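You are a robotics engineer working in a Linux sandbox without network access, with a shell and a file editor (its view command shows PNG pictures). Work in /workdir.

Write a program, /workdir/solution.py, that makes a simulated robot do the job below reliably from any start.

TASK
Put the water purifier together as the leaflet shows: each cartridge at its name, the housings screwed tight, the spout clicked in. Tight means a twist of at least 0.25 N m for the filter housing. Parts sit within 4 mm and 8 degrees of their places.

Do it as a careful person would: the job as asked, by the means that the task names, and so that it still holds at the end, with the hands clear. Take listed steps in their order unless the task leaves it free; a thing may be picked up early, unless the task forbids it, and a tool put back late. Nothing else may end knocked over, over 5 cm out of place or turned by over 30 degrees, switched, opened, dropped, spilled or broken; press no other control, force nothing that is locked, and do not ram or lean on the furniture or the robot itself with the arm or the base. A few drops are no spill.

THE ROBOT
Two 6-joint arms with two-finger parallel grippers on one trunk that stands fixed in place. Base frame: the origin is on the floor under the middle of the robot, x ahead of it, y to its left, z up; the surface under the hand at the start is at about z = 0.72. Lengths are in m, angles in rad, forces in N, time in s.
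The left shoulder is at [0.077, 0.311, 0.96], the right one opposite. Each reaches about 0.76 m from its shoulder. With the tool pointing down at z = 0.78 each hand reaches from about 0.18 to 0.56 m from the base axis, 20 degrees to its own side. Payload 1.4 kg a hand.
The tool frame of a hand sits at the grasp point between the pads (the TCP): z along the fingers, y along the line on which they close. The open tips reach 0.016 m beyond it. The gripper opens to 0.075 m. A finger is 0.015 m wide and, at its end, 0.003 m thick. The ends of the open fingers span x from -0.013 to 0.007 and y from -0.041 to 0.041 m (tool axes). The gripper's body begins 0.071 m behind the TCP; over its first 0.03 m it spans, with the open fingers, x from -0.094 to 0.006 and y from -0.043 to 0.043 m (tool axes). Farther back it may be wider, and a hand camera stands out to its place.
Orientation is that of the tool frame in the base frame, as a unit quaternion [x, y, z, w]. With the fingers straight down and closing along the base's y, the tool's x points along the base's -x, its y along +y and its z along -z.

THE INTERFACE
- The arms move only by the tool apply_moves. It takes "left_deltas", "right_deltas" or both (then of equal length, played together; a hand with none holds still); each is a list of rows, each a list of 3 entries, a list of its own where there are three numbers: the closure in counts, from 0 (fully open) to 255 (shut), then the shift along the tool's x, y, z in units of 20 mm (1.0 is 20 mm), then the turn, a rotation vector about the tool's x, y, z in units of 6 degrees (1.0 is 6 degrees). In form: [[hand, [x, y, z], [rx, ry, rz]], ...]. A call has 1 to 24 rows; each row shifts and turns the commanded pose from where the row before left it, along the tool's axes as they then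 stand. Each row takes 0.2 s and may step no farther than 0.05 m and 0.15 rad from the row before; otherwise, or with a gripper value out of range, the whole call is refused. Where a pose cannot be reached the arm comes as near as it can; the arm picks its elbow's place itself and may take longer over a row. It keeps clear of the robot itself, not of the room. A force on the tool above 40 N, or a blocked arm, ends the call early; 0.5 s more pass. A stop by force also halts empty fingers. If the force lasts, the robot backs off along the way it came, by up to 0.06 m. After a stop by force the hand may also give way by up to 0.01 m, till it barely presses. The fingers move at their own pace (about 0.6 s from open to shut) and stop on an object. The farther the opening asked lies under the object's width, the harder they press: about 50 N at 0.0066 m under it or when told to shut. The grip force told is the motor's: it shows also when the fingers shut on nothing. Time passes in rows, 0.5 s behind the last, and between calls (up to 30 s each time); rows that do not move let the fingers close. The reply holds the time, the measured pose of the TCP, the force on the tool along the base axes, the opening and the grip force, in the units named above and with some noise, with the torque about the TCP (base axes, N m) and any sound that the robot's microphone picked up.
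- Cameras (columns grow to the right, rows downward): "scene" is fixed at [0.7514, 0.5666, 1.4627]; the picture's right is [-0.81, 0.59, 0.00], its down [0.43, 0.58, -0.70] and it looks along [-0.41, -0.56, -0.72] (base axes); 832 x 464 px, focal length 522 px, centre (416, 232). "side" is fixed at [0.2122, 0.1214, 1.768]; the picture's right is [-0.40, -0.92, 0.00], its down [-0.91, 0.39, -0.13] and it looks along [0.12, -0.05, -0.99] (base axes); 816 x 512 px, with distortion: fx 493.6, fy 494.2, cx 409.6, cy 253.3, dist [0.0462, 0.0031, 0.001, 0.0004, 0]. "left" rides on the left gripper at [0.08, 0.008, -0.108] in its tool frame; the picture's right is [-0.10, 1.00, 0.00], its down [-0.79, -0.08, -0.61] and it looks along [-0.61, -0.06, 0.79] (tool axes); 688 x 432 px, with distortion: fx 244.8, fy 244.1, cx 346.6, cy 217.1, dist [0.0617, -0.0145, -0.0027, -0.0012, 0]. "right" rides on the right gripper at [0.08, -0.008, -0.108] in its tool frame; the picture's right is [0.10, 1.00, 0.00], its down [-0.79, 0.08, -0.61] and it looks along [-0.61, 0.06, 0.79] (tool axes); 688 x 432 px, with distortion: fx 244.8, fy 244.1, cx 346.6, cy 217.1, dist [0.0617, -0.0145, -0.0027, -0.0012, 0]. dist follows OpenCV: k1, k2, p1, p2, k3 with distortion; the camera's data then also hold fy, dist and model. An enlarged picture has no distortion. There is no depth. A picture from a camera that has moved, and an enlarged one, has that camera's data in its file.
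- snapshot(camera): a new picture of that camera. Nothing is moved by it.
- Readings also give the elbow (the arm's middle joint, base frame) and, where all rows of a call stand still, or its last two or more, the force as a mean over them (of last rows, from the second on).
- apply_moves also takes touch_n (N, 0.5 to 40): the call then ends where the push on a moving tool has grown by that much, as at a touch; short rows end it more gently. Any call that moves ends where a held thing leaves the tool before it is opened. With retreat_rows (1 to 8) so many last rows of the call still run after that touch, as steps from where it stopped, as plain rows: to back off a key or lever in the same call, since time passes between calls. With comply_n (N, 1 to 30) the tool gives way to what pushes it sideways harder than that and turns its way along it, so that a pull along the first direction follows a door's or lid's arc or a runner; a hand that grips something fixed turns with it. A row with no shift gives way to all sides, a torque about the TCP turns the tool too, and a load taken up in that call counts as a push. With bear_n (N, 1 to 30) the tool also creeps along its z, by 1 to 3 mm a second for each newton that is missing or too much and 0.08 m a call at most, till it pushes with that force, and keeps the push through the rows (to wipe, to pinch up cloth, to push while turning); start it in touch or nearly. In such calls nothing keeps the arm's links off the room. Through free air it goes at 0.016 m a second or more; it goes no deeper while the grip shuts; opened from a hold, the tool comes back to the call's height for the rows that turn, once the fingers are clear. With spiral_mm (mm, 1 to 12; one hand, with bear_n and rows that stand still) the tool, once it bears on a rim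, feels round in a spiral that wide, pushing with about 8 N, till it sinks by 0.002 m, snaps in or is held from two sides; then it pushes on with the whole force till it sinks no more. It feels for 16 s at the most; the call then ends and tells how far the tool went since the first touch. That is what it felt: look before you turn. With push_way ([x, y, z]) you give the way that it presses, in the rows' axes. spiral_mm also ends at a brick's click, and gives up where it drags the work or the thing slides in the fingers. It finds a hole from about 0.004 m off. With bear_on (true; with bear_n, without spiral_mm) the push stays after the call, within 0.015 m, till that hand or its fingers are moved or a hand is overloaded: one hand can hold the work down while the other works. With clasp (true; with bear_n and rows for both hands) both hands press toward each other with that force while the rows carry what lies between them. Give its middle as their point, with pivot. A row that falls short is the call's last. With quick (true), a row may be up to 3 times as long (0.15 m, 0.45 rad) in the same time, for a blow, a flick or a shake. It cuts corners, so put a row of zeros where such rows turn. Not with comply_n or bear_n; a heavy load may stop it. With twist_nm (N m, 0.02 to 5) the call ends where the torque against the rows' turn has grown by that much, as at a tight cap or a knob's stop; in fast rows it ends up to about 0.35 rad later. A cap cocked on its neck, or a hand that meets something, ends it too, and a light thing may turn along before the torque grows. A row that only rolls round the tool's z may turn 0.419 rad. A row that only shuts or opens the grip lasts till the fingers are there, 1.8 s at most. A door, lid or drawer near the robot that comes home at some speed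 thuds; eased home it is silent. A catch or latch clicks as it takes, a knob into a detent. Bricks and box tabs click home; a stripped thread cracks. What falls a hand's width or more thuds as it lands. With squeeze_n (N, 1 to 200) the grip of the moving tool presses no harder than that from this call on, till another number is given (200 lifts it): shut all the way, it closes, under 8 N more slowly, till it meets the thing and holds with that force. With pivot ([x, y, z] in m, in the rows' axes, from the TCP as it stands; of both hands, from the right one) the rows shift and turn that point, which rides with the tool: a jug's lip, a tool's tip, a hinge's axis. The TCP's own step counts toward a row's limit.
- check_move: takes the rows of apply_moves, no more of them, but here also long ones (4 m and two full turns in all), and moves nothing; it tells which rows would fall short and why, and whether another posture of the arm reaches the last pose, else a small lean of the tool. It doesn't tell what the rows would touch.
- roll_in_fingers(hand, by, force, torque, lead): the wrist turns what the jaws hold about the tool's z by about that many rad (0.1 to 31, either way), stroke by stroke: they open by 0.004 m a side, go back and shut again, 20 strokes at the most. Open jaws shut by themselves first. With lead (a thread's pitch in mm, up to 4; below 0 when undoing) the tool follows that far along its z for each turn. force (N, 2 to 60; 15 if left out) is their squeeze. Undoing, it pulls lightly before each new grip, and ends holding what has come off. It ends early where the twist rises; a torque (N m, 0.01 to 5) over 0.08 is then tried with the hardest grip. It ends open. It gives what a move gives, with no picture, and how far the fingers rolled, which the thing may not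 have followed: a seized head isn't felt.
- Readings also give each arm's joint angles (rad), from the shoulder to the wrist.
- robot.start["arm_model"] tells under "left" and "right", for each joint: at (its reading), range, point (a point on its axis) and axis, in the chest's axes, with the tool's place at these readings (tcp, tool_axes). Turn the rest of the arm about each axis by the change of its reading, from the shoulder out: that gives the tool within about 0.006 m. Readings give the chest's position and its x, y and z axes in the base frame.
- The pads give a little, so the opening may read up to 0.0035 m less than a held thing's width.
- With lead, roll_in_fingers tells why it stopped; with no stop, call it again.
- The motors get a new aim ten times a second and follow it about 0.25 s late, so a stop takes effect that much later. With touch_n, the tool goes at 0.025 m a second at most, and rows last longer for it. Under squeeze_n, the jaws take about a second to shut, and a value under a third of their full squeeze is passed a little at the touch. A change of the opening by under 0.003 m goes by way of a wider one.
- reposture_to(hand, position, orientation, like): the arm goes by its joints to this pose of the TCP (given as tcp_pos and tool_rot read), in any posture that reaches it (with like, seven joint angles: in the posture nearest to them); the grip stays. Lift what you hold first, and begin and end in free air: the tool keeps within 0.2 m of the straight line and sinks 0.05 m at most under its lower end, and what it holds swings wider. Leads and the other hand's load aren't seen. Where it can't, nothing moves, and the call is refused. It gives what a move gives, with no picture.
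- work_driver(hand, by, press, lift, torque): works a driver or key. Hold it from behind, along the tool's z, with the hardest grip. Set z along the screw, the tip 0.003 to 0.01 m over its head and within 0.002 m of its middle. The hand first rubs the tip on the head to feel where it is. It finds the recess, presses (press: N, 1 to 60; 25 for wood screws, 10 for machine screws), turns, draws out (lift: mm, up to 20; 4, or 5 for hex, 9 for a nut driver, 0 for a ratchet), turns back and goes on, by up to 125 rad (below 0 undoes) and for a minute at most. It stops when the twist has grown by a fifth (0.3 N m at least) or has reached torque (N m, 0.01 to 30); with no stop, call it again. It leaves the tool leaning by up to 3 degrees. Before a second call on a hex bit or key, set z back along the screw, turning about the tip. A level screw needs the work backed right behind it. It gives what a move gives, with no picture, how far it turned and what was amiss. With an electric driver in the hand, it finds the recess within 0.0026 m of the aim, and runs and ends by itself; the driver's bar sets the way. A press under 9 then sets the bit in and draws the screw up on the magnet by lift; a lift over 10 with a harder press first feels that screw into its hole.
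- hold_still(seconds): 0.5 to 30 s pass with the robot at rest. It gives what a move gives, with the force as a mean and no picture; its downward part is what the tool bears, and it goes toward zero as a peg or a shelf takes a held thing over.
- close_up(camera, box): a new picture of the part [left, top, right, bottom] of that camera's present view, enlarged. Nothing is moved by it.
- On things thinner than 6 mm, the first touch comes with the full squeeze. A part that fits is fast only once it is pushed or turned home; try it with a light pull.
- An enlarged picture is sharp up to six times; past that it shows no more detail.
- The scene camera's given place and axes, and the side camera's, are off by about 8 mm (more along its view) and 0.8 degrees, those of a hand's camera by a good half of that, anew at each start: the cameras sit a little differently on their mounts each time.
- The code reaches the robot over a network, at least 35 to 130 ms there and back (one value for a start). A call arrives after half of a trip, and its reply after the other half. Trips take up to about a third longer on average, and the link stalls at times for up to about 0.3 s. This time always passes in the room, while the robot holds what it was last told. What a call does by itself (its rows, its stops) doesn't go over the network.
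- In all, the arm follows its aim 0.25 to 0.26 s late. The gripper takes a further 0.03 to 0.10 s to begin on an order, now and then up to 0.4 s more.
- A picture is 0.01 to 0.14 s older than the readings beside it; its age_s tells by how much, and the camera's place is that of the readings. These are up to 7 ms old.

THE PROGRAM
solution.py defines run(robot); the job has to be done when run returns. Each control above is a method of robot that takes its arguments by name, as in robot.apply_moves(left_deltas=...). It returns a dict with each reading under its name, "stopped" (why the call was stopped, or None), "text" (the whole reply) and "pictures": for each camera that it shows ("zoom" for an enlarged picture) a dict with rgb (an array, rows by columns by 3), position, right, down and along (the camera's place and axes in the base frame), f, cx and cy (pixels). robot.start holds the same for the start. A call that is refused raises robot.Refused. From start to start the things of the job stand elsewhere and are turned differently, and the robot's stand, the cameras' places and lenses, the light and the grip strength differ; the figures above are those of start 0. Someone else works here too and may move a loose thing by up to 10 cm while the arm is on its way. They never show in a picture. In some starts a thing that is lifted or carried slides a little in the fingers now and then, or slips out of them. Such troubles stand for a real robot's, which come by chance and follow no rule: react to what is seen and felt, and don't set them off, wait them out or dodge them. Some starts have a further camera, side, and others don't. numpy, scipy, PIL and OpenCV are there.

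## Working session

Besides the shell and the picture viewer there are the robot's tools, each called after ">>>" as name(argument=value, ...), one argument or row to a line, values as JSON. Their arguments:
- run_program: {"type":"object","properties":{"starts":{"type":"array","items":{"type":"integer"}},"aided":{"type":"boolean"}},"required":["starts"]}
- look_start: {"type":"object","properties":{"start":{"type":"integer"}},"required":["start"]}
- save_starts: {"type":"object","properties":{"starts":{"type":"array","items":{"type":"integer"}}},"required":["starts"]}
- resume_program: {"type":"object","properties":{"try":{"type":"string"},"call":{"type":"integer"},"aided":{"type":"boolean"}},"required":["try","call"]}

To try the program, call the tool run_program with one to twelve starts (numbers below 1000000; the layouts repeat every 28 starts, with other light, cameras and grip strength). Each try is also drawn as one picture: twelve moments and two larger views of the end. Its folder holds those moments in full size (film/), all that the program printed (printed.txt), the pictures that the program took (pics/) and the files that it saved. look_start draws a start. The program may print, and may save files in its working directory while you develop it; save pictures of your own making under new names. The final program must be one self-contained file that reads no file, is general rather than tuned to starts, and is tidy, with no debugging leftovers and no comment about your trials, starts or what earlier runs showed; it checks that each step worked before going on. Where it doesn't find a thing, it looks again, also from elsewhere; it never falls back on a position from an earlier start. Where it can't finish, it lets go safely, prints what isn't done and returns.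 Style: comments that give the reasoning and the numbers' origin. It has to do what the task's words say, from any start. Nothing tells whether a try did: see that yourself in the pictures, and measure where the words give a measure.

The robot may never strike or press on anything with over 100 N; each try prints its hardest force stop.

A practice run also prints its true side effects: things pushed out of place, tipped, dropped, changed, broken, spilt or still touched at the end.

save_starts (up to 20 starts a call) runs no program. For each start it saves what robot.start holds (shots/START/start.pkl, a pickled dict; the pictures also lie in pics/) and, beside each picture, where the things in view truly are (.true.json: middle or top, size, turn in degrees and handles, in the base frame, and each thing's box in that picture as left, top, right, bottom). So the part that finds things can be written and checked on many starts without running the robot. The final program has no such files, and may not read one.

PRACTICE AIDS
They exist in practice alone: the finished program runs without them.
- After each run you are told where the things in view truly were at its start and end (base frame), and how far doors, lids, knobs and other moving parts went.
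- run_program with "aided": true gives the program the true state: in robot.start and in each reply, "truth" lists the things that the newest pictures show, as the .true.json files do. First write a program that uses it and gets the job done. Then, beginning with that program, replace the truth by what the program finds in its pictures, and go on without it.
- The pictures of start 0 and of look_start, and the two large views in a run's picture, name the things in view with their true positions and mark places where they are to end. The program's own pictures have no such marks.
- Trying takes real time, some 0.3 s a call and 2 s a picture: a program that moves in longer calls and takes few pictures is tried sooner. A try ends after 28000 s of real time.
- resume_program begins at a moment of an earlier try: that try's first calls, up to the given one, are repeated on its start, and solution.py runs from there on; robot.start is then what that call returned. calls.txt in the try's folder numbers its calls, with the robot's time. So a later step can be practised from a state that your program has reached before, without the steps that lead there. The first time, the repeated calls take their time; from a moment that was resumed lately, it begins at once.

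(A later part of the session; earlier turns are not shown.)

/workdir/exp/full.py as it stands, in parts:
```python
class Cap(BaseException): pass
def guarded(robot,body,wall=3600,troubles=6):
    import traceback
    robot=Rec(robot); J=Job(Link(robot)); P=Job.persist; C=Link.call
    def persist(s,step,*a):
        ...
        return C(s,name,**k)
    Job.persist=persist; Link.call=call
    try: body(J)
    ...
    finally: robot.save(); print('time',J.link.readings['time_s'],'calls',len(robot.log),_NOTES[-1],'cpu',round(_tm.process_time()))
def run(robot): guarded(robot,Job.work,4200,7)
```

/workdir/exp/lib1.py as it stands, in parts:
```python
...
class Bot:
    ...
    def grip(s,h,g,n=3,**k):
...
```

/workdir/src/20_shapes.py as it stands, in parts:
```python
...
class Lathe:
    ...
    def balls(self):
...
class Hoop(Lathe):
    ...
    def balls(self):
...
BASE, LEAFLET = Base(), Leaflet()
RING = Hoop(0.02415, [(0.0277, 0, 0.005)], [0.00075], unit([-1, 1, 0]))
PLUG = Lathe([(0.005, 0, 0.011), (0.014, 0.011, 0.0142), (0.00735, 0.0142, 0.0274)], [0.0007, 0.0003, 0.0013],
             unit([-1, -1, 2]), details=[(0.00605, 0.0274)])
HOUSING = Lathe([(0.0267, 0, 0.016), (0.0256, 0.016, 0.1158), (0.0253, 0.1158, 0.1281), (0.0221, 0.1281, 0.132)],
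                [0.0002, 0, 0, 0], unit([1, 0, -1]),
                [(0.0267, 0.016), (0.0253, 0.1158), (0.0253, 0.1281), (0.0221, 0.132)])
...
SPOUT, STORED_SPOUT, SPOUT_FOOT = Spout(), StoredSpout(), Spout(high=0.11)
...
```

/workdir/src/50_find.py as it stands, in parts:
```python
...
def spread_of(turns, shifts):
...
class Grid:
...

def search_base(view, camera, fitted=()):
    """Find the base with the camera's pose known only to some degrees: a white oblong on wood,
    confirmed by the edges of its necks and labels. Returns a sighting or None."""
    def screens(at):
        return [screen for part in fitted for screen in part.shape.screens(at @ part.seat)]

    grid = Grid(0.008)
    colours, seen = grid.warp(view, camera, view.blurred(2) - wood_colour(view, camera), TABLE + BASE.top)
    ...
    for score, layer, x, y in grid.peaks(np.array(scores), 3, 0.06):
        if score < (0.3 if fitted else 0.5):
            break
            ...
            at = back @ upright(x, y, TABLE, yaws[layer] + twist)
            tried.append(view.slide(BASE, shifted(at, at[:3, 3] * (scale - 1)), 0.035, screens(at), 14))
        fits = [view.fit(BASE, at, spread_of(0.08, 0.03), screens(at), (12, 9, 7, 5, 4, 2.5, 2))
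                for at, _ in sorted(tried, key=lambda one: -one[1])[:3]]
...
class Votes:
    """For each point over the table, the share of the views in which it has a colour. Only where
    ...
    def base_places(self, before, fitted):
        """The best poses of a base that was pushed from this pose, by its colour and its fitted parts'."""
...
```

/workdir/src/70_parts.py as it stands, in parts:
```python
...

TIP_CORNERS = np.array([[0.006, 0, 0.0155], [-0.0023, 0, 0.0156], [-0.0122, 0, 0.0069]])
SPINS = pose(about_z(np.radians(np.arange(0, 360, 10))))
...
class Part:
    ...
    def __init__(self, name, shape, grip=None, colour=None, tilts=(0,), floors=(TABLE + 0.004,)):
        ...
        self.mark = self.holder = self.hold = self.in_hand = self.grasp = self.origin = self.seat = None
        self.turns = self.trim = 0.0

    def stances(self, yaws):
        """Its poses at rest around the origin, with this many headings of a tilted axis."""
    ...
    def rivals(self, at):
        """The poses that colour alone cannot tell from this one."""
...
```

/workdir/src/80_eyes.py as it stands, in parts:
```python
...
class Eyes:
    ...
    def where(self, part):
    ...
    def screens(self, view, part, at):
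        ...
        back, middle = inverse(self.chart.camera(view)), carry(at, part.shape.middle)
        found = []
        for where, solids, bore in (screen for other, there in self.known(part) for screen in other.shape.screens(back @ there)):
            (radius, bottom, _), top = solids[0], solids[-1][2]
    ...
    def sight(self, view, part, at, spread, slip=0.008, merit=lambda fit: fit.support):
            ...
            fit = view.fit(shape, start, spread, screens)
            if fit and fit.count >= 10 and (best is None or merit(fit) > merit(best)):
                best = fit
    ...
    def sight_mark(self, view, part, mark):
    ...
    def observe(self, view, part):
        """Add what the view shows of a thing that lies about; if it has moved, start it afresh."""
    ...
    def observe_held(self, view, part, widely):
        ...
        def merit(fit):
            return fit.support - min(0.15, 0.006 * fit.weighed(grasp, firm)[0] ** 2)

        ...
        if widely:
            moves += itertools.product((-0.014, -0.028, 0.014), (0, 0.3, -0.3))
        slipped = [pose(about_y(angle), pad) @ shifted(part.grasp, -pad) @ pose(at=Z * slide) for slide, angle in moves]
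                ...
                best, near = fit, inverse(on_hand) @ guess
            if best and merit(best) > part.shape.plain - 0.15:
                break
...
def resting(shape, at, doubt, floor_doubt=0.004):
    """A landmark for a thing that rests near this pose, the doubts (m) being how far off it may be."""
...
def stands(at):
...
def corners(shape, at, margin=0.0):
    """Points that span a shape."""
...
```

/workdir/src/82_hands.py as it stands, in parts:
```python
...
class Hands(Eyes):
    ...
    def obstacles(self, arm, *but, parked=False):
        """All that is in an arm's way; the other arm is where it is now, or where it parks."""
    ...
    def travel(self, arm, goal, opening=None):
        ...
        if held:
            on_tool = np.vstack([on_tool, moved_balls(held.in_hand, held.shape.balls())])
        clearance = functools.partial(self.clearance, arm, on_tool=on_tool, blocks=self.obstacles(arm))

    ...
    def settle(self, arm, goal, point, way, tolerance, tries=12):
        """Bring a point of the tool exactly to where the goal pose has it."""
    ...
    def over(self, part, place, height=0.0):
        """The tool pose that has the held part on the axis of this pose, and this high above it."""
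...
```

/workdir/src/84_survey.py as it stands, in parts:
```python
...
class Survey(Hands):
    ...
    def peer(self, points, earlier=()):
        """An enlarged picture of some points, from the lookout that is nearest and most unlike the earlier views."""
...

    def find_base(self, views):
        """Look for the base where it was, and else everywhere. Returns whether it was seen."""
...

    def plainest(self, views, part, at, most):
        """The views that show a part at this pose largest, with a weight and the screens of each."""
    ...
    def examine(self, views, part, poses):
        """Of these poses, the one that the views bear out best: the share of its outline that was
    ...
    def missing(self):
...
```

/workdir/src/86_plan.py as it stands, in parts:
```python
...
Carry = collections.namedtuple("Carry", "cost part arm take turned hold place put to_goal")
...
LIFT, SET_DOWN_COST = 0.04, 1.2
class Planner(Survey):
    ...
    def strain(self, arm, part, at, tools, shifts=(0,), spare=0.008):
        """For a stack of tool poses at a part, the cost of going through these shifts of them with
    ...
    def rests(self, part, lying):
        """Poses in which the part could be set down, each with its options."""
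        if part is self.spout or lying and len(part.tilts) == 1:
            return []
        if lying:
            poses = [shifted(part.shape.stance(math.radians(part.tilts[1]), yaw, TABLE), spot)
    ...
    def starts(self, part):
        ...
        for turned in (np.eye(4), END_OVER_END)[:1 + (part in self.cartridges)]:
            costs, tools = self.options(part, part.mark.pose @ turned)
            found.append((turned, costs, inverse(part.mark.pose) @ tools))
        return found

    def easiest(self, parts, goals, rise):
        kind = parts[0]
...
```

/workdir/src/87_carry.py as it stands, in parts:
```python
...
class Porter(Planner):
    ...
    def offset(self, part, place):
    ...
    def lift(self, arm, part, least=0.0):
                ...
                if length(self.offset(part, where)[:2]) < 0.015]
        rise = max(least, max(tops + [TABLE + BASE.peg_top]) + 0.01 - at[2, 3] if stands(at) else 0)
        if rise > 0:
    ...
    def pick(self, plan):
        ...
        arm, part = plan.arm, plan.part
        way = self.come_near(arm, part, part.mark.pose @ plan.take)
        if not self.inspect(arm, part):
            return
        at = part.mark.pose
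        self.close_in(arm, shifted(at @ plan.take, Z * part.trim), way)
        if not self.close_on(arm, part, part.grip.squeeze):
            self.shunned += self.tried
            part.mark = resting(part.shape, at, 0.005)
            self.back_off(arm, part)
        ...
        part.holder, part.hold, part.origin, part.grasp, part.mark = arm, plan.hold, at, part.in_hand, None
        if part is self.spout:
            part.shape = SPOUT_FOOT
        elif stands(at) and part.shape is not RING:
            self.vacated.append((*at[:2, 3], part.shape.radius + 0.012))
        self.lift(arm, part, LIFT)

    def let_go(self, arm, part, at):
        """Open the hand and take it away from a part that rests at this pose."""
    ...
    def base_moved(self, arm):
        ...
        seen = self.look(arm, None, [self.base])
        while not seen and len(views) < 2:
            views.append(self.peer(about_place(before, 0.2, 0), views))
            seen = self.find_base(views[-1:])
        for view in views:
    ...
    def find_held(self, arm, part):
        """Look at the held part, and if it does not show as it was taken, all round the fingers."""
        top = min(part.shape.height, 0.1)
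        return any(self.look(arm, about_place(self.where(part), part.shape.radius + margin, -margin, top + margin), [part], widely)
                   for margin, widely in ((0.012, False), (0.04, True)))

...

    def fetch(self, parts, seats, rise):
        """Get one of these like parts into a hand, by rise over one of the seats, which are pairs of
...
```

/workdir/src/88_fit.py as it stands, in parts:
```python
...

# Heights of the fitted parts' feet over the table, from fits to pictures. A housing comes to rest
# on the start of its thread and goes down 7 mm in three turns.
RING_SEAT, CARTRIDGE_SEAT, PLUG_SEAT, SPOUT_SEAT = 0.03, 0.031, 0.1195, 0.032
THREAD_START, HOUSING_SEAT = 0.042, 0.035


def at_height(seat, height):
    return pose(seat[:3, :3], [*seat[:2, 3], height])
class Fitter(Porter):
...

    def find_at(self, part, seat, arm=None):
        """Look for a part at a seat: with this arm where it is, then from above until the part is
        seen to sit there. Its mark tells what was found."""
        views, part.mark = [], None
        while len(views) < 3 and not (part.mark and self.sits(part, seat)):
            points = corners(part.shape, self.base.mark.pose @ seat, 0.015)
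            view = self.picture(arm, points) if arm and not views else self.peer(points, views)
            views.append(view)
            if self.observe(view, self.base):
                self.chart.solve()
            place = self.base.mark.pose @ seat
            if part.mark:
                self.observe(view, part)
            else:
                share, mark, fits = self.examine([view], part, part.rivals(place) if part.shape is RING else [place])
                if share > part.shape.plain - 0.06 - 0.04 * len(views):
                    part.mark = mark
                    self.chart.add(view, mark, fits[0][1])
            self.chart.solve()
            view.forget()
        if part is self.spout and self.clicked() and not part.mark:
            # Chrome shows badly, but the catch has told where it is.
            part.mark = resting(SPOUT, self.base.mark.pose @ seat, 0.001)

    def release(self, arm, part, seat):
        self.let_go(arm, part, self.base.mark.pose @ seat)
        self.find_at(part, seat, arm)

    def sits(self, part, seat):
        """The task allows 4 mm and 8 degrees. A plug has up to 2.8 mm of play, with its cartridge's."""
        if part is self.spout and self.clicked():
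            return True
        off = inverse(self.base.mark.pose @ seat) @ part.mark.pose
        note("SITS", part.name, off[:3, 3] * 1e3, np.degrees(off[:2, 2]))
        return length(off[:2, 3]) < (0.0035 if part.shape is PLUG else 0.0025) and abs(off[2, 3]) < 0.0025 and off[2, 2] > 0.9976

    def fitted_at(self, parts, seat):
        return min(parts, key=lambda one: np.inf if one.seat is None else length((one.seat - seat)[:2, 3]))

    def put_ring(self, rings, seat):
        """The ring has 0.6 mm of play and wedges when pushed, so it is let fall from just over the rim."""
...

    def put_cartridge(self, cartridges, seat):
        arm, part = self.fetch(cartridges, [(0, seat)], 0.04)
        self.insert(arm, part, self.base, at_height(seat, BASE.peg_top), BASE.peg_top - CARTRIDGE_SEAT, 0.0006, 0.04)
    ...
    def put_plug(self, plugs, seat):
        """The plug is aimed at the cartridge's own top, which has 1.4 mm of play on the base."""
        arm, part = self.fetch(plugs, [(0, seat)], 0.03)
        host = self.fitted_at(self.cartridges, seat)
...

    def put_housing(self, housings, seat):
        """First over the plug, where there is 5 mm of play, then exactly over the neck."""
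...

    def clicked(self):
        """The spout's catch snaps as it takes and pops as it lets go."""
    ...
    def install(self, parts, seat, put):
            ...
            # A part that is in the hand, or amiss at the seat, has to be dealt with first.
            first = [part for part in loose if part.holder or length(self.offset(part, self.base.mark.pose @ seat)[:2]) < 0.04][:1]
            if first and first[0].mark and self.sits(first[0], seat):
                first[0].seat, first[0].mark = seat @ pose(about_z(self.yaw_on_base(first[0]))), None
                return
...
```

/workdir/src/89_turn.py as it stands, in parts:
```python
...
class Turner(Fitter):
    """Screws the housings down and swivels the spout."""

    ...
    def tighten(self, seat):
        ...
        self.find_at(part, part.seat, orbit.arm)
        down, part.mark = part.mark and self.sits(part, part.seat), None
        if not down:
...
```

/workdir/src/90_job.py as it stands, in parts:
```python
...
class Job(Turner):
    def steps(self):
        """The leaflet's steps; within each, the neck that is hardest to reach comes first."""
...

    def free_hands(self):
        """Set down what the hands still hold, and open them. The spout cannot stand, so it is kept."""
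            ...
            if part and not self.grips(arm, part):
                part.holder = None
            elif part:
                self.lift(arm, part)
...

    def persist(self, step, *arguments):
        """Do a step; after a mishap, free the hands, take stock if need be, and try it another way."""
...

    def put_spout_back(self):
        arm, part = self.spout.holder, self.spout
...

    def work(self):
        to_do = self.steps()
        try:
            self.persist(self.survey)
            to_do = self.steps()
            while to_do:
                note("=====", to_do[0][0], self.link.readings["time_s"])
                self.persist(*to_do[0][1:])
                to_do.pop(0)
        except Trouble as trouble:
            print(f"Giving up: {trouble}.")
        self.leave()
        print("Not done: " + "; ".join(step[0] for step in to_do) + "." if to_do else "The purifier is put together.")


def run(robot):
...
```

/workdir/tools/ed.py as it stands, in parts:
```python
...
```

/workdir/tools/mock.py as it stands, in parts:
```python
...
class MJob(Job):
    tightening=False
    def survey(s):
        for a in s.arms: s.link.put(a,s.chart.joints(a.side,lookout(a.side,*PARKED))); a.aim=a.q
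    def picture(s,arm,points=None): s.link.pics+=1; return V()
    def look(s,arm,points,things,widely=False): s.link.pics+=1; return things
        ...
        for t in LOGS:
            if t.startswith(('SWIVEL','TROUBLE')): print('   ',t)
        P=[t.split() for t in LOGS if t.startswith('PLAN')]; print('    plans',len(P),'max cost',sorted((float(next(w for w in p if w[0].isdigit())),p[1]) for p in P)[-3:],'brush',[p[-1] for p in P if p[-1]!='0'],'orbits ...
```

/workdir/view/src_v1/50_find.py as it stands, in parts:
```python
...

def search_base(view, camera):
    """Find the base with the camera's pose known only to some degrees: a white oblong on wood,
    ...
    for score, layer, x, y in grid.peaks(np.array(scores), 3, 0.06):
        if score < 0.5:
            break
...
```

```bash
cd /workdir; python3 - <<'E'
import sys; sys.path.insert(0,'tools')
from ed import *
between('84_survey.py','    def find_base(self','    def plainest','''    def trace_base(self, views):
        """Sightings of a base whose necks are covered, near where it was."""
        fitted = sorted((part for part in self.parts if part.seat is not None and not part.holder), key=lambda part: part.colour)
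        if not fitted:
            return []
        tried = []
        for at in Votes(views, [self.chart.camera(view) for view in views]).base_places(self.base.mark.pose, fitted):
            found = [(view, self.sight_mark(view, self.base, resting(BASE, at, 0.008))) for view in views]
            found = [(view, sighting) for view, sighting in found if sighting and sighting.support > 0.75]
            tried.append((sum(sighting.count for _, sighting in found), found))
        count, found = max(tried, key=lambda one: one[0])
        return found if count > 30 + 10 * len(views) else []

    def find_base(self, views):
        """Look for the base where it was, and else everywhere. Returns whether it was seen."""
        seen = self.base.mark and sum(self.observe(view, self.base) for view in views) > len(views) // 4
        if not seen:
            found = self.trace_base(views) or [(view, search_base(view, self.chart.camera(view))) for view in views]
            found = [(view, sighting, self.chart.camera(view) @ sighting.pose) for view, sighting in found if sighting]
            if not found:
                return False
            # A view of one end alone can get the base the wrong way round; the fullest one decides.
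            best = max(found, key=lambda one: one[1].count)[2]
            self.base.mark = resting(BASE, best, 1)
            for view, sighting, at in found:
                if at[:3, 0] @ best[:3, 0] > 0.9 and length((at - best)[:3, 3]) < 0.12:
                    self.chart.add(view, self.base.mark, sighting)
        self.chart.solve(3)
        return True

''')
sub('50_find.py','def search_base(view, camera, fitted=()):','def search_base(view, camera):')
sub('50_find.py','''    def screens(at):
        return [screen for part in fitted for screen in part.shape.screens(at @ part.seat)]

''','')
sub('50_find.py','score < (0.3 if fitted else 0.5)','score < 0.5')
sub('50_find.py','0.035, screens(at), 14)','0.035, (), 14)')
sub('50_find.py','spread_of(0.08, 0.03), screens(at), (12','spread_of(0.08, 0.03), (), (12')

# --- eyes
sub('80_eyes.py','if fit and fit.count >= 10 and','if fit and fit.count >= (20 if shape is BASE else 10) and')
sub('80_eyes.py','''            return fit.support - min(0.15, 0.006''','''            return fit.support - min(0.08 if widely else 0.15, 0.006''')
sub('80_eyes.py','''            moves += itertools.product((-0.014, -0.028, 0.014), (0, 0.3, -0.3))''','''            slides = 0.012 - np.arange(0, 0.03 + 0.45 * min(part.shape.height, 0.13), 0.012)
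            moves += [(slide, angle) for angle in (0, 0.3, -0.3) for slide in slides if abs(slide) > 0.006]''')
sub('80_eyes.py','merit(best) > part.shape.plain - 0.15:','merit(best) > part.shape.plain - (0.08 if widely else 0.15):')

# --- hands
sub('82_hands.py','''            on_tool = np.vstack([on_tool, moved_balls(held.in_hand, held.shape.balls())])
''','''            own = held.shape.balls()
            if held.shape is HOUSING:
                # It is heavy and smooth, so it gets room to slide down in the fingers.
                own = np.vstack([own, own[0] - [0, 0, 0.03, 0]])
            on_tool = np.vstack([on_tool, moved_balls(held.in_hand, own)])
''')

# --- planner
between('86_plan.py','        if part is self.spout or lying and','        if lying:','''        if lying and len(part.tilts) == 1:
            return []
        if part is self.spout:
            # It stands nowhere but in its socket, where it can wait turned.
            poses = self.base.mark.pose @ upright(*BASE.socket, SPOUT_SEAT) @ SPINS[1:]
            return [(at, *self.options(part, at, fitting=True)) for at in poses]
''')
sub('86_plan.py','''        found = []
        for turned in''','''        at, found = self.where(part), []
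        for turned in''')
sub('86_plan.py','''self.options(part, part.mark.pose @ turned)
            found.append((turned, costs, inverse(part.mark.pose) @ tools))''','''self.options(part, at @ turned)
            found.append((turned, costs, inverse(at) @ tools))''')

# --- carrying
sub('87_carry.py','+ 0.01 - at[2, 3] if stands(at) else 0)','+ 0.01 - at[2, 3] if at[2, 2] > 0.9 else 0)')
sub('87_carry.py','''        way = self.come_near(arm, part, part.mark.pose @ plan.take)
        if not self.inspect(arm, part):
            return
        at = part.mark.pose
''','''        way = self.come_near(arm, part, self.where(part) @ plan.take)
        as_thought = self.inspect(arm, part) if part.mark else not self.base_moved(arm)
        if not as_thought:
            return
        at = self.where(part)
''')
sub('87_carry.py','part.mark = resting(part.shape, at, 0.005)','part.mark = part.mark and resting(part.shape, at, 0.005)')
sub('87_carry.py','''    def let_go(self, arm, part, at):''','''    def unhand(self, part):
        part.holder = None
        if part is self.spout:
            part.shape = STORED_SPOUT if part.seat is None else SPOUT

    def let_go(self, arm, part, at):''')
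sub('87_carry.py','''        if part is self.spout:
            part.shape = STORED_SPOUT if at is part.origin else SPOUT
        part.holder, part.mark = None, resting(part.shape, at, 0.003)
''','''        self.unhand(part)
        part.mark = resting(part.shape, at, 0.003)
''')
sub('87_carry.py','''        while not seen and len(views) < 2:
            views.append(self.peer(about_place(before, 0.2, 0), views))
            seen = self.find_base(views[-1:])''','''        while not seen and len(views) < 3:
            views.append(self.peer(about_place(before, 0.2, 0), views))
            seen = self.find_base(views)''')
sub('87_carry.py','''[part], widely)
                   for margin, widely in ((0.012, False), (0.04, True)))''','''[part], True)
                   for margin in (0.012, 0.04))''')
sub('87_carry.py','"""Look at the held part, and if it does not show as it was taken, all round the fingers."""','"""Look for the held part where it was taken, and else all round the fingers."""')
between('87_carry.py','    def fetch(self',None,'''    def porch(self, arm, part, hover):
        """A tool pose beside this one over the base, from which a housing that has slid down in the
        fingers is seen before it can sweep the plug off."""
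        shifts = 0.075 * self.base.mark.pose[:3, :3].T[[1, 1]] * [[1], [-1]]
        shifts = np.vstack([shifts @ about_z(angle) for angle in (0, 0.5, -0.5)])
        at, tools = hover @ part.in_hand, np.array([hover] * len(shifts))
        costs = self.strain(arm, part, at, tools, (shifts, shifts / 2))
        costs += 8 * np.linalg.norm(self.offset(part, at) - shifts, axis=1) + 0.5 * (np.arange(len(shifts)) > 1)
        return shifted(hover, shifts[costs.argmin()]) if costs.min() < np.inf else hover

    def fetch(self, parts, seat, rise):
        """Get one of these like parts into a hand, by rise over a seat on the base (a housing: beside
        that place; the spout: perhaps turned). Returns the arm and the part."""
        for _ in range(10):
            held = [part for part in parts if part.holder]
            plan = self.plan(held or parts, self.base.mark.pose @ seat, rise)
            arm, part, hover = plan.arm, plan.part, shifted(plan.put, Z * rise)
            if not held:
                self.pick(plan)
            if part.holder and not plan.to_goal and part is not self.spout:
                self.set_down(arm, part, plan.place, plan.put)
            elif part.holder:
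                stop = self.porch(arm, part, hover) if part.shape is HOUSING else hover
                self.go_to_work(arm, stop)
                if not self.base_moved(arm):
                    if length((self.tool(arm) - stop)[:3, 3]) > 0.025:
                        self.go_to_work(arm, stop)
                    self.check_held(arm, part)
                    return arm, part
        raise Trouble(f"the {parts[0].name} does not get to its place")
''')
between('86_plan.py','    def easiest(self',None,'''    def easiest(self, parts, goal, rise):
        kind = parts[0]
        starts = [(part, *start) for part in parts for start in self.starts(part) if np.isfinite(start[1]).any()]
        # An end is a pose, for each arm and hold the cost from there on and the tool's pose, and whether it is the goal.
        final = [] if goal is None else [(goal, *self.options(kind, goal, rise, fitting=True), True)]
        best, rests, ends = None, [], final
        for lying, good in ((None, 2.4), (False, 7), (True, 0)):
            if lying is not None:
                rests += self.rests(kind, lying) if starts else []
                for _ in range(3):
                    onward = np.min([costs for _, costs, _, _ in ends], 0) if final else None
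                    ends = final + [(at, costs + SET_DOWN_COST + ((costs + onward).min() if final else 0), tools, False)
                                    for at, costs, tools in rests]
            for (part, turned, taking, takes), (place, putting, puts, to_goal) in itertools.product(starts, ends):
                total = taking + putting
                arm, hold = np.unravel_index(total.argmin(), total.shape)
                if total[arm, hold] < (best.cost if best else np.inf):
                    best = Carry(total[arm, hold], part, self.arms[arm], takes[arm, hold], turned, hold,
                                 place, puts[arm, hold], to_goal)
            if best and best.cost < good:
                break
        return best

    def plan(self, parts, goal=None, rise=LIFT):
        """The first carry of the easiest way to get one of these like parts to a pose, or else to any
        place of rest."""
        for self.brush in (0, 0.004, 0.008):
            best = self.easiest(parts, goal, rise)
            if best:
                note("PLAN", best.part.name, best.cost, best.arm.name, math.degrees(best.part.grip.leans[best.hold]),
                     best.to_goal, best.place[:3, 3], round(math.degrees(heading((inverse(self.base.mark.pose) @ best.place)[:3, 0]))), best.place[2, 2], self.brush)
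                return best
        raise Trouble(f"no hand can take the {parts[0].name} to its place")


''')

# --- fitting
between('88_fit.py','# Heights of the fitted','def at_height','')
sub('70_parts.py','''TIP_CORNERS =''','''# Heights of the fitted parts' feet over the table, from fits to pictures. A housing comes to rest
# on the start of its thread and goes down 7 mm in three turns.
RING_SEAT, CARTRIDGE_SEAT, PLUG_SEAT, SPOUT_SEAT = 0.03, 0.031, 0.1195, 0.032
THREAD_START, HOUSING_SEAT = 0.042, 0.035
TIP_CORNERS =''')
sub('70_parts.py','''        self.turns = self.trim = 0.0
''','''        self.turns, self.trim, self.tight = 0.0, 0.0, False
''')
between('88_fit.py','    def find_at(self','    def put_cartridge','''    def find_at(self, part, seat, arm=None):
        """Look for a part at a seat: with this arm where it is, then from above until the part is
        seen to sit there. Its mark tells what was found."""
        # Meanwhile it counts as seated, for it may hide the base and be in an arm's way.
        views, before, part.seat, part.mark = [], part.seat, seat, None
        try:
            while len(views) < 3 and not (part.mark and self.sits(part, seat)):
                points = corners(part.shape, self.base.mark.pose @ seat, 0.015)
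                views.append(self.picture(arm, points) if arm and not views else self.peer(points, views))
                self.spot(views[-1], part, part.shape.plain - 0.06 - 0.04 * len(views))
        finally:
            part.seat = before

    def spot(self, view, part, least):
        """Bring the base and a part at its seat up to date, if this share of its outline shows."""
        if self.observe(view, self.base):
            self.chart.solve()
        if part.mark:
            self.observe(view, part)
        else:
            place = self.where(part)
            share, mark, fits = self.examine([view], part, part.rivals(place) if part.shape is RING else [place])
            if share > least:
                part.mark = mark
                self.chart.add(view, mark, fits[0][1])
        self.chart.solve()
        view.forget()

    def release(self, arm, part, seat):
        self.let_go(arm, part, self.base.mark.pose @ seat)
        # Only a view from above tells which way the spout's arch points.
        self.find_at(part, seat, None if part is self.spout else arm)

    def sits(self, part, seat):
        """The task allows 4 mm and 8 degrees. A plug has up to 2.8 mm of play, with its cartridge's.
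        A housing that has stayed on the neck's rim is 3.5 mm or more off at half its height."""
        off = inverse(self.base.mark.pose @ seat) @ part.mark.pose
        note("SITS", part.name, off[:3, 3] * 1e3, np.degrees(off[:2, 2]), math.degrees(heading(off[:3, 0])))
        if part is self.spout:
            return abs(heading(off[:3, 0])) < math.radians(3)
        aside = length(carry(off, HOUSING.middle * (part.shape is HOUSING))[:2])
        wide, high = {PLUG: (0.0035, 0.0025), HOUSING: (0.0024, 0.0035)}.get(part.shape, (0.0025, 0.0025))
        return aside < wide and abs(off[2, 3]) < high and off[2, 2] > 0.9976

    def fitted_at(self, parts, seat):
        return next((part for part in parts if part.seat is not None and length((part.seat - seat)[:2, 3]) < 0.02), None)

    def amiss_at(self, parts, seat):
        """Those of these parts that are in a hand, or at the seat without being fitted."""
        return [part for part in parts if part.holder or part.mark and length(self.offset(part, self.base.mark.pose @ seat)[:2]) < 0.04]

    def put_ring(self, rings, seat):
        """The ring has 0.6 mm of play and wedges when pushed, so it is let fall from just over the rim."""
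        rim = at_height(seat, BASE.neck_top)
        arm, part = self.fetch(rings, shifted(rim, Z * 0.002), 0.025)
        self.align(arm, part, self.base, rim, 0.003, 0.0003, 0.012)
        self.release(arm, part, seat)

''')
sub('88_fit.py','self.fetch(cartridges, [(0, seat)], 0.04)','self.fetch(cartridges, seat, 0.04)')
sub('88_fit.py','self.fetch(plugs, [(0, seat)], 0.03)','self.fetch(plugs, seat, 0.03)')
between('88_fit.py','    def put_housing(self','    def clicked','''    def check_plug(self, seat):
        """A plug lies loose in its cartridge, and cannot be seen once the housing is on."""
        plug = self.fitted_at(self.plugs, seat)
        self.find_at(plug, plug.seat)
        seen, plug.mark = plug.mark, None
        if not seen:
            plug.seat = None
            raise Trouble("an end plug has come off its cartridge")

    def put_housing(self, housings, seat):
        """First over the plug, where there is 5 mm of play, then exactly over the neck. A push would
        drift onto the rim, so it is let fall the last 5 mm."""
        if not self.amiss_at(housings, seat):
            self.check_plug(seat)
        rim, above = at_height(seat, BASE.neck_top), PLUG_SEAT + PLUG.height + 0.016
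        arm, part = self.fetch(housings, at_height(seat, 0.04), above - 0.04)
        for _ in range(2):
            self.settle(arm, self.over(part, self.base.mark.pose @ rim, above - BASE.neck_top), part.in_hand[:3, 3], Z, 0.001)
            before = self.offset(part, self.base.mark.pose)
            self.look(arm, None, [self.base])
            self.check_held(arm, part)
            if length(self.offset(part, self.base.mark.pose) - before) < 0.0015:
                break
        for height in (0.07, 0.012):
            if self.push(arm, part, self.base.mark.pose @ rim, -height) < -height - 0.008:
                raise Trouble("the housing does not go over its cartridge")
        self.align(arm, part, self.base, rim, 0.003, 0.0008, 0.14)
        self.release(arm, part, seat)

    def put_spout(self, seat):
        """The catch also keeps it from turning. Where no hand can take it from its block to stand
        square, it first goes in turned, and is then drawn out and put in again with a new hold."""
        if self.where(self.spout) is None:
            raise Trouble("the spout is not to be seen")
        arm, part = self.fetch([self.spout], seat, 0.04)
        self.link.heard, part.seat = "", seat @ pose(about_z(self.yaw_on_base(part)))
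        self.insert(arm, part, self.base, at_height(seat, BASE.socket_top), BASE.socket_top - SPOUT_SEAT, 0.0006, 0.1)
        self.click_in(arm)
        part.seat = seat @ pose(about_z(self.yaw_on_base(part)))
        try:
            self.release(arm, part, part.seat)
            part.seat = seat @ pose(about_z(self.yaw_on_base(part)))
            note("SPOUT YAW", math.degrees(self.yaw_on_base(part)))
        finally:
            part.mark = None

    def spout_is_in(self):
        """Its heading is seen to about 2 degrees, which leaves 5.5 of the 8 that are allowed."""
        spout = self.spout
        return self.clicked() and not spout.holder and abs(self.yaw_on_base(spout)) < math.radians(5.5)

''')
sub('88_fit.py','''            first = [part for part in loose if part.holder or length(self.offset(part, self.base.mark.pose @ seat)[:2]) < 0.04][:1]
''','''            first = self.amiss_at(parts, seat)[:1]
''')
sub('88_fit.py','first[0].seat, first[0].mark = seat @ pose(about_z(self.yaw_on_base(first[0]))), None','first[0].seat, first[0].mark = seat, None')

# --- turning
sub('89_turn.py','"""Screws the housings down and swivels the spout."""','"""Screws the housings down."""')
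between('89_turn.py','''        down, part.mark = part.mark and''',None,'''        # Where it does not show, the count of its turns has to tell.
        part.tight = length(self.offset(part, self.base.mark.pose @ part.seat)) < 0.0045 if part.mark else part.turns > 2.7
        part.mark = None
        if not part.tight:
            raise Trouble("the housing is stiff but not down on its seal")


''')

between('90_job.py','    def steps(self)','    def free_hands','''    def to_do(self):
        """The leaflet's steps that are left; within each, the neck that is hardest to reach comes first."""
        def reach(neck):
            return min(length(carry(self.base.mark.pose, [*BASE.necks[neck], 0]) - shoulder(side)) for side in SIDE.values())

        necks = sorted(range(3), key=reach, reverse=True) if self.base.mark else range(3)
        steps = [] if self.bare is not None else [("find the parts", self.survey)]
        for height, put in ((RING_SEAT, self.put_ring), (CARTRIDGE_SEAT, self.put_cartridge),
                            (PLUG_SEAT, self.put_plug), (THREAD_START, self.put_housing)):
            for neck in necks:
                # The labels read sediment, carbon, mineral, towards the socket.
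                parts = {RING_SEAT: self.rings, CARTRIDGE_SEAT: self.cartridges[neck:neck + 1],
                         PLUG_SEAT: self.plugs, THREAD_START: self.housings}[height]
                seat = upright(*BASE.necks[neck], height)
                fitted = self.fitted_at(parts, seat)
                if not fitted:
                    steps.append((f"fit the {parts[0].name} at neck {neck + 1}", self.install, parts, seat, put))
                if parts is self.housings and not (fitted and fitted.tight):
                    steps.append((f"tighten the housing at neck {neck + 1}", self.tighten, seat))
        if not self.spout_is_in():
            steps.append(("click the spout in, arch to the front", self.put_spout, upright(*BASE.socket, SPOUT_SEAT)))
        return steps

''')
sub('90_job.py','''                part.holder = None
''','''                self.unhand(part)
''')
between('90_job.py','    def persist(self','    def put_spout_back','''    def attempt(self, mishaps, step, *arguments):
        """Do a step; after mishaps, first free the hands and take stock if need be. Returns whether it worked."""
        try:
            if mishaps and self.bare is not None:
                self.free_hands()
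                if (self.missing() or mishaps > 1) and not self.spout.holder:
                    self.survey()
            step(*arguments)
        except Trouble as trouble:
            print(f"Mishap: {trouble}.")
            note("TROUBLE", str(trouble))
            self.shunned += self.tried
            return False
        self.tried, self.shunned = [], []
        return True

''')
between('90_job.py','    def work(self','def run(robot)','''    def work(self):
        tries, mishaps = collections.Counter(), 0
        while self.to_do():
            name, *step = self.to_do()[0]
            tries[name] += 1
            if tries[name] > 6:
                break
            note("=====", name, self.link.readings["time_s"])
            mishaps = 0 if self.attempt(mishaps, *step) else mishaps + 1
        self.leave()
        left = "; ".join(step[0] for step in self.to_do())
        print(f"Not done: {left}." if left else "The purifier is put together.")


''')
sub('exp/full.py','P=Job.persist','P=Job.attempt'); sub('exp/full.py','Job.persist=persist','Job.attempt=persist')
sub('tools/mock.py',"    def survey(s):\n","    def survey(s):\n        s.bare=s.bare0\n")
sub('tools/mock.py',"L.J=J;","L.J=J; J.bare0=J.bare; J.bare=None;")
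sub('tools/mock.py',"('SWIVEL','TROUBLE')","('PLAN spout','TROUBLE','PORCH')")
sub('87_carry.py','''        return shifted(hover, shifts[costs''','''        note("PORCH", costs)
        return shifted(hover, shifts[costs''')
E
grep -n "def load" -A22 tools/lay.py | head -50; export OMP_NUM_THREADS=1; python3 tools/mock.py 0 30 2>&1 | tail -30
```

```text
3:def load(s,cls=None,link=None):
4-    "a job that has surveyed cached layout s; what the replay got wrong is taken from the truth"
5-    c=pickle.load(open(f'/workdir/view/lay_{s}.pkl','rb')); st=dict(pickle.load(open('/workdir/shots/0/start.pkl','rb')))
6-    J=(cls or Planner)(link or Link(types.SimpleNamespace(start=st,log=[]))); T=things(s%28)
7-    J.base.mark=resting(BASE,c['base'],.001); J.fixtures=c['fixtures']; J.bare=c['bare']; J.chart.errors=c['errors']
8-    b=[t for t in T if 'base' in t['name']][0]; G=c['base']@inverse(upright(*b['centre'][:2],TABLE,np.radians(b['yaw'])))
9-    used=[]
10-    for rnd in (0,1):
11-      for p,at in zip(J.parts,c['parts']):
12-        if p.mark: continue
13-        own=[t for t in T if p.name in t['name'] and 'board' not in t['name'] and t not in used]
14-        if rnd==0:
15-            if at is None or p is J.spout: continue
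16-            m=carry(inverse(G)@at,p.shape.middle); t=min(own,key=lambda t:length(m-t['centre']))
17-            if length(m-t['centre'])<.015 and abs(np.degrees(np.arccos(min(1,at[2,2])))-t['tilt'])<10: p.mark=resting(p.shape,at,.002); used.append(t)
18-        else:
19-            t=own[0]; used.append(t); yaw=np.radians(t['yaw']); cc=np.array(t['centre'])
20-            if p is J.spout: at=shifted(STORED_SPOUT.stance(0,yaw,0),(cc+about_z(yaw)@Y*.0235)*[1,1,0])
21-            elif t['tilt']<10: at=upright(cc[0],cc[1],t['foot_top_z'][0])
22-            else: at=shifted(p.shape.stance(np.radians(p.tilts[1]),yaw,TABLE),cc*[1,1,0])
23-            p.mark=resting(p.shape,G@at,.002)
24-    return J
25-LAYS=[0,1,30,3,4,5,6,35,8,9,38,11,40]
The purifier is put together.
0 cpu 36 time 1026 rows 3526 calls 385 pics 103
    PORCH [2.9 1.8 4.2 2.3 3.2 2.5]
    PORCH [3.1 2.1 3.4 2.9 3.8 2.5]
    PORCH [2.6 1.3 2.8 1.8 inf 1.9]
    PLAN spout 2.851 right 25 False [0.437 0.016 0.752] -20 1 0
    PLAN spout 0.566 left 20 True [0.437 0.016 0.752] 0 1 0
    plans 14 max cost [(0.6434, 'end'), (1.005, 'end'), (2.851, 'spout')] brush [] orbits ['0.8052', '0.8654', '0.867']
The purifier is put together.
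30 cpu 42 time 1032 rows 3511 calls 395 pics 106
    PORCH [1.2 inf 1.7 inf 1.8 3.5]
    PORCH [1.7 inf 2.3 inf 2.4 4.5]
    PORCH [3.8 4.7 4.6 5.  4.1 5.6]
    PLAN spout 2.367 right 20 False [ 0.264 -0.004  0.752] 90 1 0
    PLAN spout 0.6048 left 20 True [ 0.264 -0.004  0.752] 0 1 0
    plans 14 max cost [(0.8682, 'end'), (2.367, 'spout'), (2.579, 'carbon')] brush [] orbits ['1.557', '1.042', '0.8794']
```

```bash
cd /workdir; python3 - <<'E'
import sys; sys.path.insert(0,'tools')
from ed import *
between('82_hands.py','            own = held.shape.balls()','        clearance = functools','''            on_tool = np.vstack([on_tool, held.carried_balls()])
''')
sub('70_parts.py','''    def stances(self, yaws):''','''    def carried_balls(self):
        """In the tool frame. A housing is heavy and smooth, so it gets room to slide down in the fingers."""
        balls = self.shape.balls()
        return moved_balls(self.in_hand, np.vstack([balls, balls[0] - [0, 0, 0.03, 0]]) if self.shape is HOUSING else balls)

    def stances(self, yaws):''')
between('87_carry.py','        shifts = 0.075 *','        note("PORCH"','''        turns = np.add.outer([0, 0.5, -0.5], [math.pi / 2, -math.pi / 2]).ravel()
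        shifts = about_z(turns) @ self.base.mark.pose[:3, 0] * 0.075
        at, tools, balls = hover @ part.in_hand, np.array([hover] * len(turns)), part.carried_balls()
        gap = gaps(carry(shifted(tools, shifts), balls[:, :3]), balls[:, 3], self.obstacles(arm, parked=True)).min(1)
        costs = (self.strain(arm, part, at, tools, (shifts, shifts / 2)) + 2 * abs(np.cos(turns))
                 + 8 * np.linalg.norm(self.offset(part, at) - shifts, axis=1) + np.where(gap > -0.025, -40 * gap, np.inf))
''')
between('88_fit.py','''        for _ in range(2):
            self.settle(arm, self.over(part, self.base.mark.pose @ rim, above''','        for height in (0.07, 0.012)','''        self.settle(arm, self.over(part, self.base.mark.pose @ rim, above - BASE.neck_top), part.in_hand[:3, 3], Z, 0.002)
        self.check_held(arm, part)
        self.settle(arm, self.over(part, self.base.mark.pose @ rim, above - BASE.neck_top), part.in_hand[:3, 3], Z, 0.001)
''')
sub('88_fit.py','''        return self.clicked() and not spout.holder and abs(self.yaw_on_base(spout)) < math.radians(5.5)''','''        return spout.seat is not None and not spout.holder and self.clicked() and abs(self.yaw_on_base(spout)) < math.radians(5.5)''')
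E
export OMP_NUM_THREADS=1; python3 tools/mock.py 0 1 30 3 4 5 6 35 8 9 38 11 40 2>&1 | cut -c1-170
```

```text
The purifier is put together.
0 cpu 39 time 1025 rows 3526 calls 385 pics 100
    PORCH [1.5 0.5 2.3 1.7 3.4 1.4]
    PORCH [1.8 0.8 2.9 1.8 2.7 2. ]
    PORCH [ 1.3 -0.   inf  1.2  2.1  1. ]
    PLAN spout 2.851 right 25 False [0.437 0.016 0.752] -20 1 0
    PLAN spout 0.566 left 20 True [0.437 0.016 0.752] 0 1 0
    plans 14 max cost [(0.6434, 'end'), (1.005, 'end'), (2.851, 'spout')] brush [] orbits ['0.8052', '0.8654', '0.867']
The purifier is put together.
1 cpu 59 time 1081 rows 3724 calls 408 pics 101
    PORCH [1.6 0.7 2.6 1.5 2.5 1.6]
    PORCH [1.  0.1 2.  1.1 1.9 1.3]
    PORCH [inf 1.6 inf 2.4 2.7 2.9]
    PLAN spout 0.5316 right 20 True [ 0.439 -0.086  0.752] 0 1 0
    plans 16 max cost [(2.205, 'housing'), (2.52, 'mineral'), (5.89, 'housing')] brush [] orbits ['0.7739', '0.8524', '1.042']
The purifier is put together.
30 cpu 40 time 1030 rows 3511 calls 395 pics 103
    PORCH [-0.2  inf  0.9  2.7  0.8  inf]
    PORCH [0.4 inf 1.7 3.7 1.4 inf]
    PORCH [2.5 3.4 3.4 4.7 3.7 4.2]
    PLAN spout 2.367 right 20 False [ 0.264 -0.004  0.752] 90 1 0
    PLAN spout 0.6048 left 20 True [ 0.264 -0.004  0.752] 0 1 0
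    plans 14 max cost [(0.8682, 'end'), (2.367, 'spout'), (2.579, 'carbon')] brush [] orbits ['1.557', '1.042', '0.8794']
The purifier is put together.
3 cpu 57 time 1102 rows 3708 calls 436 pics 111
    PORCH [0.3 inf 1.5 2.1 1.1 inf]
    PORCH [1.2 inf 2.3 4.1 2.3 inf]
    PORCH [ 1.6 -0.2  inf  0.9  1.7  1. ]
    PLAN spout 2.159 right 20 False [ 0.335 -0.012  0.752] 100 1 0
    PLAN spout 0.5315 left 20 True [ 0.335 -0.012  0.752] 0 1 0
    plans 16 max cost [(2.003, 'housing'), (2.159, 'spout'), (4.52, 'housing')] brush [] orbits ['2.193', '1.583', '0.9413']
The purifier is put together.
4 cpu 39 time 1022 rows 3497 calls 390 pics 99
    PORCH [inf 1.2 inf 1.9 inf 2.3]
    PORCH [inf 0.8 inf 1.6 2.7 2.2]
    PORCH [1.8 0.6 2.6 1.8 2.6 1.5]
    PLAN spout 0.4531 right 20 True [ 0.462 -0.258  0.752] 0 1 0
    plans 15 max cost [(1.221, 'mineral'), (2.113, 'end'), (2.27, 'housing')] brush [] orbits ['0.9778', '0.8737', '0.8415']
The purifier is put together.
5 cpu 29 time 1006 rows 3422 calls 387 pics 102
    PORCH [0.2 inf 0.9 inf 1.4 inf]
    PORCH [0.1 inf 1.2 inf 1.3 inf]
    PORCH [2.  inf 2.8 inf 3.4 inf]
    PLAN spout 2.215 right 20 False [0.289 0.093 0.752] -130 1 0
    PLAN spout 0.5503 left 10 True [0.289 0.093 0.752] 0 1 0
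    plans 14 max cost [(0.7542, 'carbon'), (0.7888, 'housing'), (2.215, 'spout')] brush [] orbits ['1.475', '0.9788', '0.878']
The purifier is put together.
6 cpu 26 time 998 rows 3403 calls 383 pics 99
    PORCH [inf 0.1 3.9 1.  inf 1.3]
    PORCH [inf 1.4 inf 2.3 inf 2.6]
    PORCH [inf 1.3 5.4 2.2 inf 2.6]
    PLAN spout 0.4669 right 20 True [ 0.489 -0.055  0.752] 0 1 0
    plans 14 max cost [(0.8103, 'housing'), (0.8213, 'housing'), (1.826, 'housing')] brush [] orbits ['1.426', '1.056', '0.8806']
The purifier is put together.
35 cpu 29 time 1006 rows 3472 calls 378 pics 95
    PORCH [inf 2.5 inf 3.1 inf 3.7]
    PORCH [inf 1.1 inf 1.8 2.  2.5]
    PORCH [inf 0.8 inf 1.5 2.7 2.2]
    PLAN spout 0.4065 right 20 True [ 0.433 -0.178  0.752] 0 1 0
    plans 13 max cost [(0.673, 'housing'), (0.7868, 'end'), (2.572, 'mineral')] brush [] orbits ['0.8394', '0.9146', '0.8655']
The purifier is put together.
8 cpu 41 time 1033 rows 3543 calls 393 pics 99
    PORCH [inf 1.1 inf 1.8 inf 2.4]
    PORCH [0.1 0.8 0.9 2.  1.6 1.6]
    PORCH [1.7 1.3 2.9 2.2 2.5 2.6]
    PLAN spout 0.4043 right 20 True [ 0.441 -0.029  0.752] 0 1 0
    plans 15 max cost [(0.7864, 'housing'), (3.259, 'housing'), (3.515, 'housing')] brush [] orbits ['0.8858', '0.8706', '0.8406']
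The purifier is put together.
9 cpu 33 time 1048 rows 3559 calls 406 pics 105
    PORCH [0.2 inf 1.9 3.1 1.3 inf]
    PORCH [1.  inf 2.3 4.2 2.1 inf]
    PORCH [0.7 1.9 2.  2.6 1.6 3.6]
    PLAN spout 2.379 right 20 False [ 0.349 -0.09   0.752] 50 1 0
    PLAN spout 0.6111 right 10 True [ 0.349 -0.09   0.752] 0 1 0
    plans 14 max cost [(1.26, 'housing'), (1.692, 'sediment'), (2.379, 'spout')] brush [] orbits ['1.957', '1.128', '0.8853']
The purifier is put together.
38 cpu 63 time 1064 rows 3626 calls 412 pics 101
    PORCH [inf 1.2 inf 2.1 inf 2.4]
    PORCH [-0.3  0.6  0.7  1.7  1.   1.5]
    PORCH [-0.1  0.7  1.   1.6  0.9  1.7]
    PLAN spout 3.002 right 25 True [0.491 0.03  0.752] 0 1 0
    plans 16 max cost [(2.409, 'housing'), (3.002, 'spout'), (5.822, 'housing')] brush [] orbits ['0.9825', '0.8936', '0.8635']
The purifier is put together.
11 cpu 36 time 1048 rows 3625 calls 390 pics 99
    PORCH [inf 2.5 inf 3.2 3.2 3.7]
    PORCH [1.2 1.2 2.7 1.8 1.9 2.5]
    PORCH [inf 0.4 inf 1.3 2.3 1.8]
    PLAN spout 0.411 right 20 True [ 0.407 -0.266  0.752] 0 1 0
    plans 15 max cost [(1.394, 'mineral'), (2.208, 'end'), (3.072, 'end')] brush [] orbits ['0.865', '0.87', '0.8406']
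The purifier is put together.
40 cpu 79 time 1134 rows 3837 calls 446 pics 109
    PORCH [inf 2.3 inf 3.  inf 3.6]
    PORCH [inf 0.1 inf 1.3 3.3 1.1]
    PORCH [inf 0.7 inf 1.9 inf 1.6]
    PLAN spout 0.3774 right 20 True [ 0.517 -0.247  0.752] 0 1 0
    plans 17 max cost [(2.479, 'housing'), (2.808, 'sediment'), (5.2, 'housing')] brush [] orbits ['1.849', '1.373', '0.9903']
```

```bash
cd /workdir; sh tools/mk.sh full
```

```text
(no output)
```

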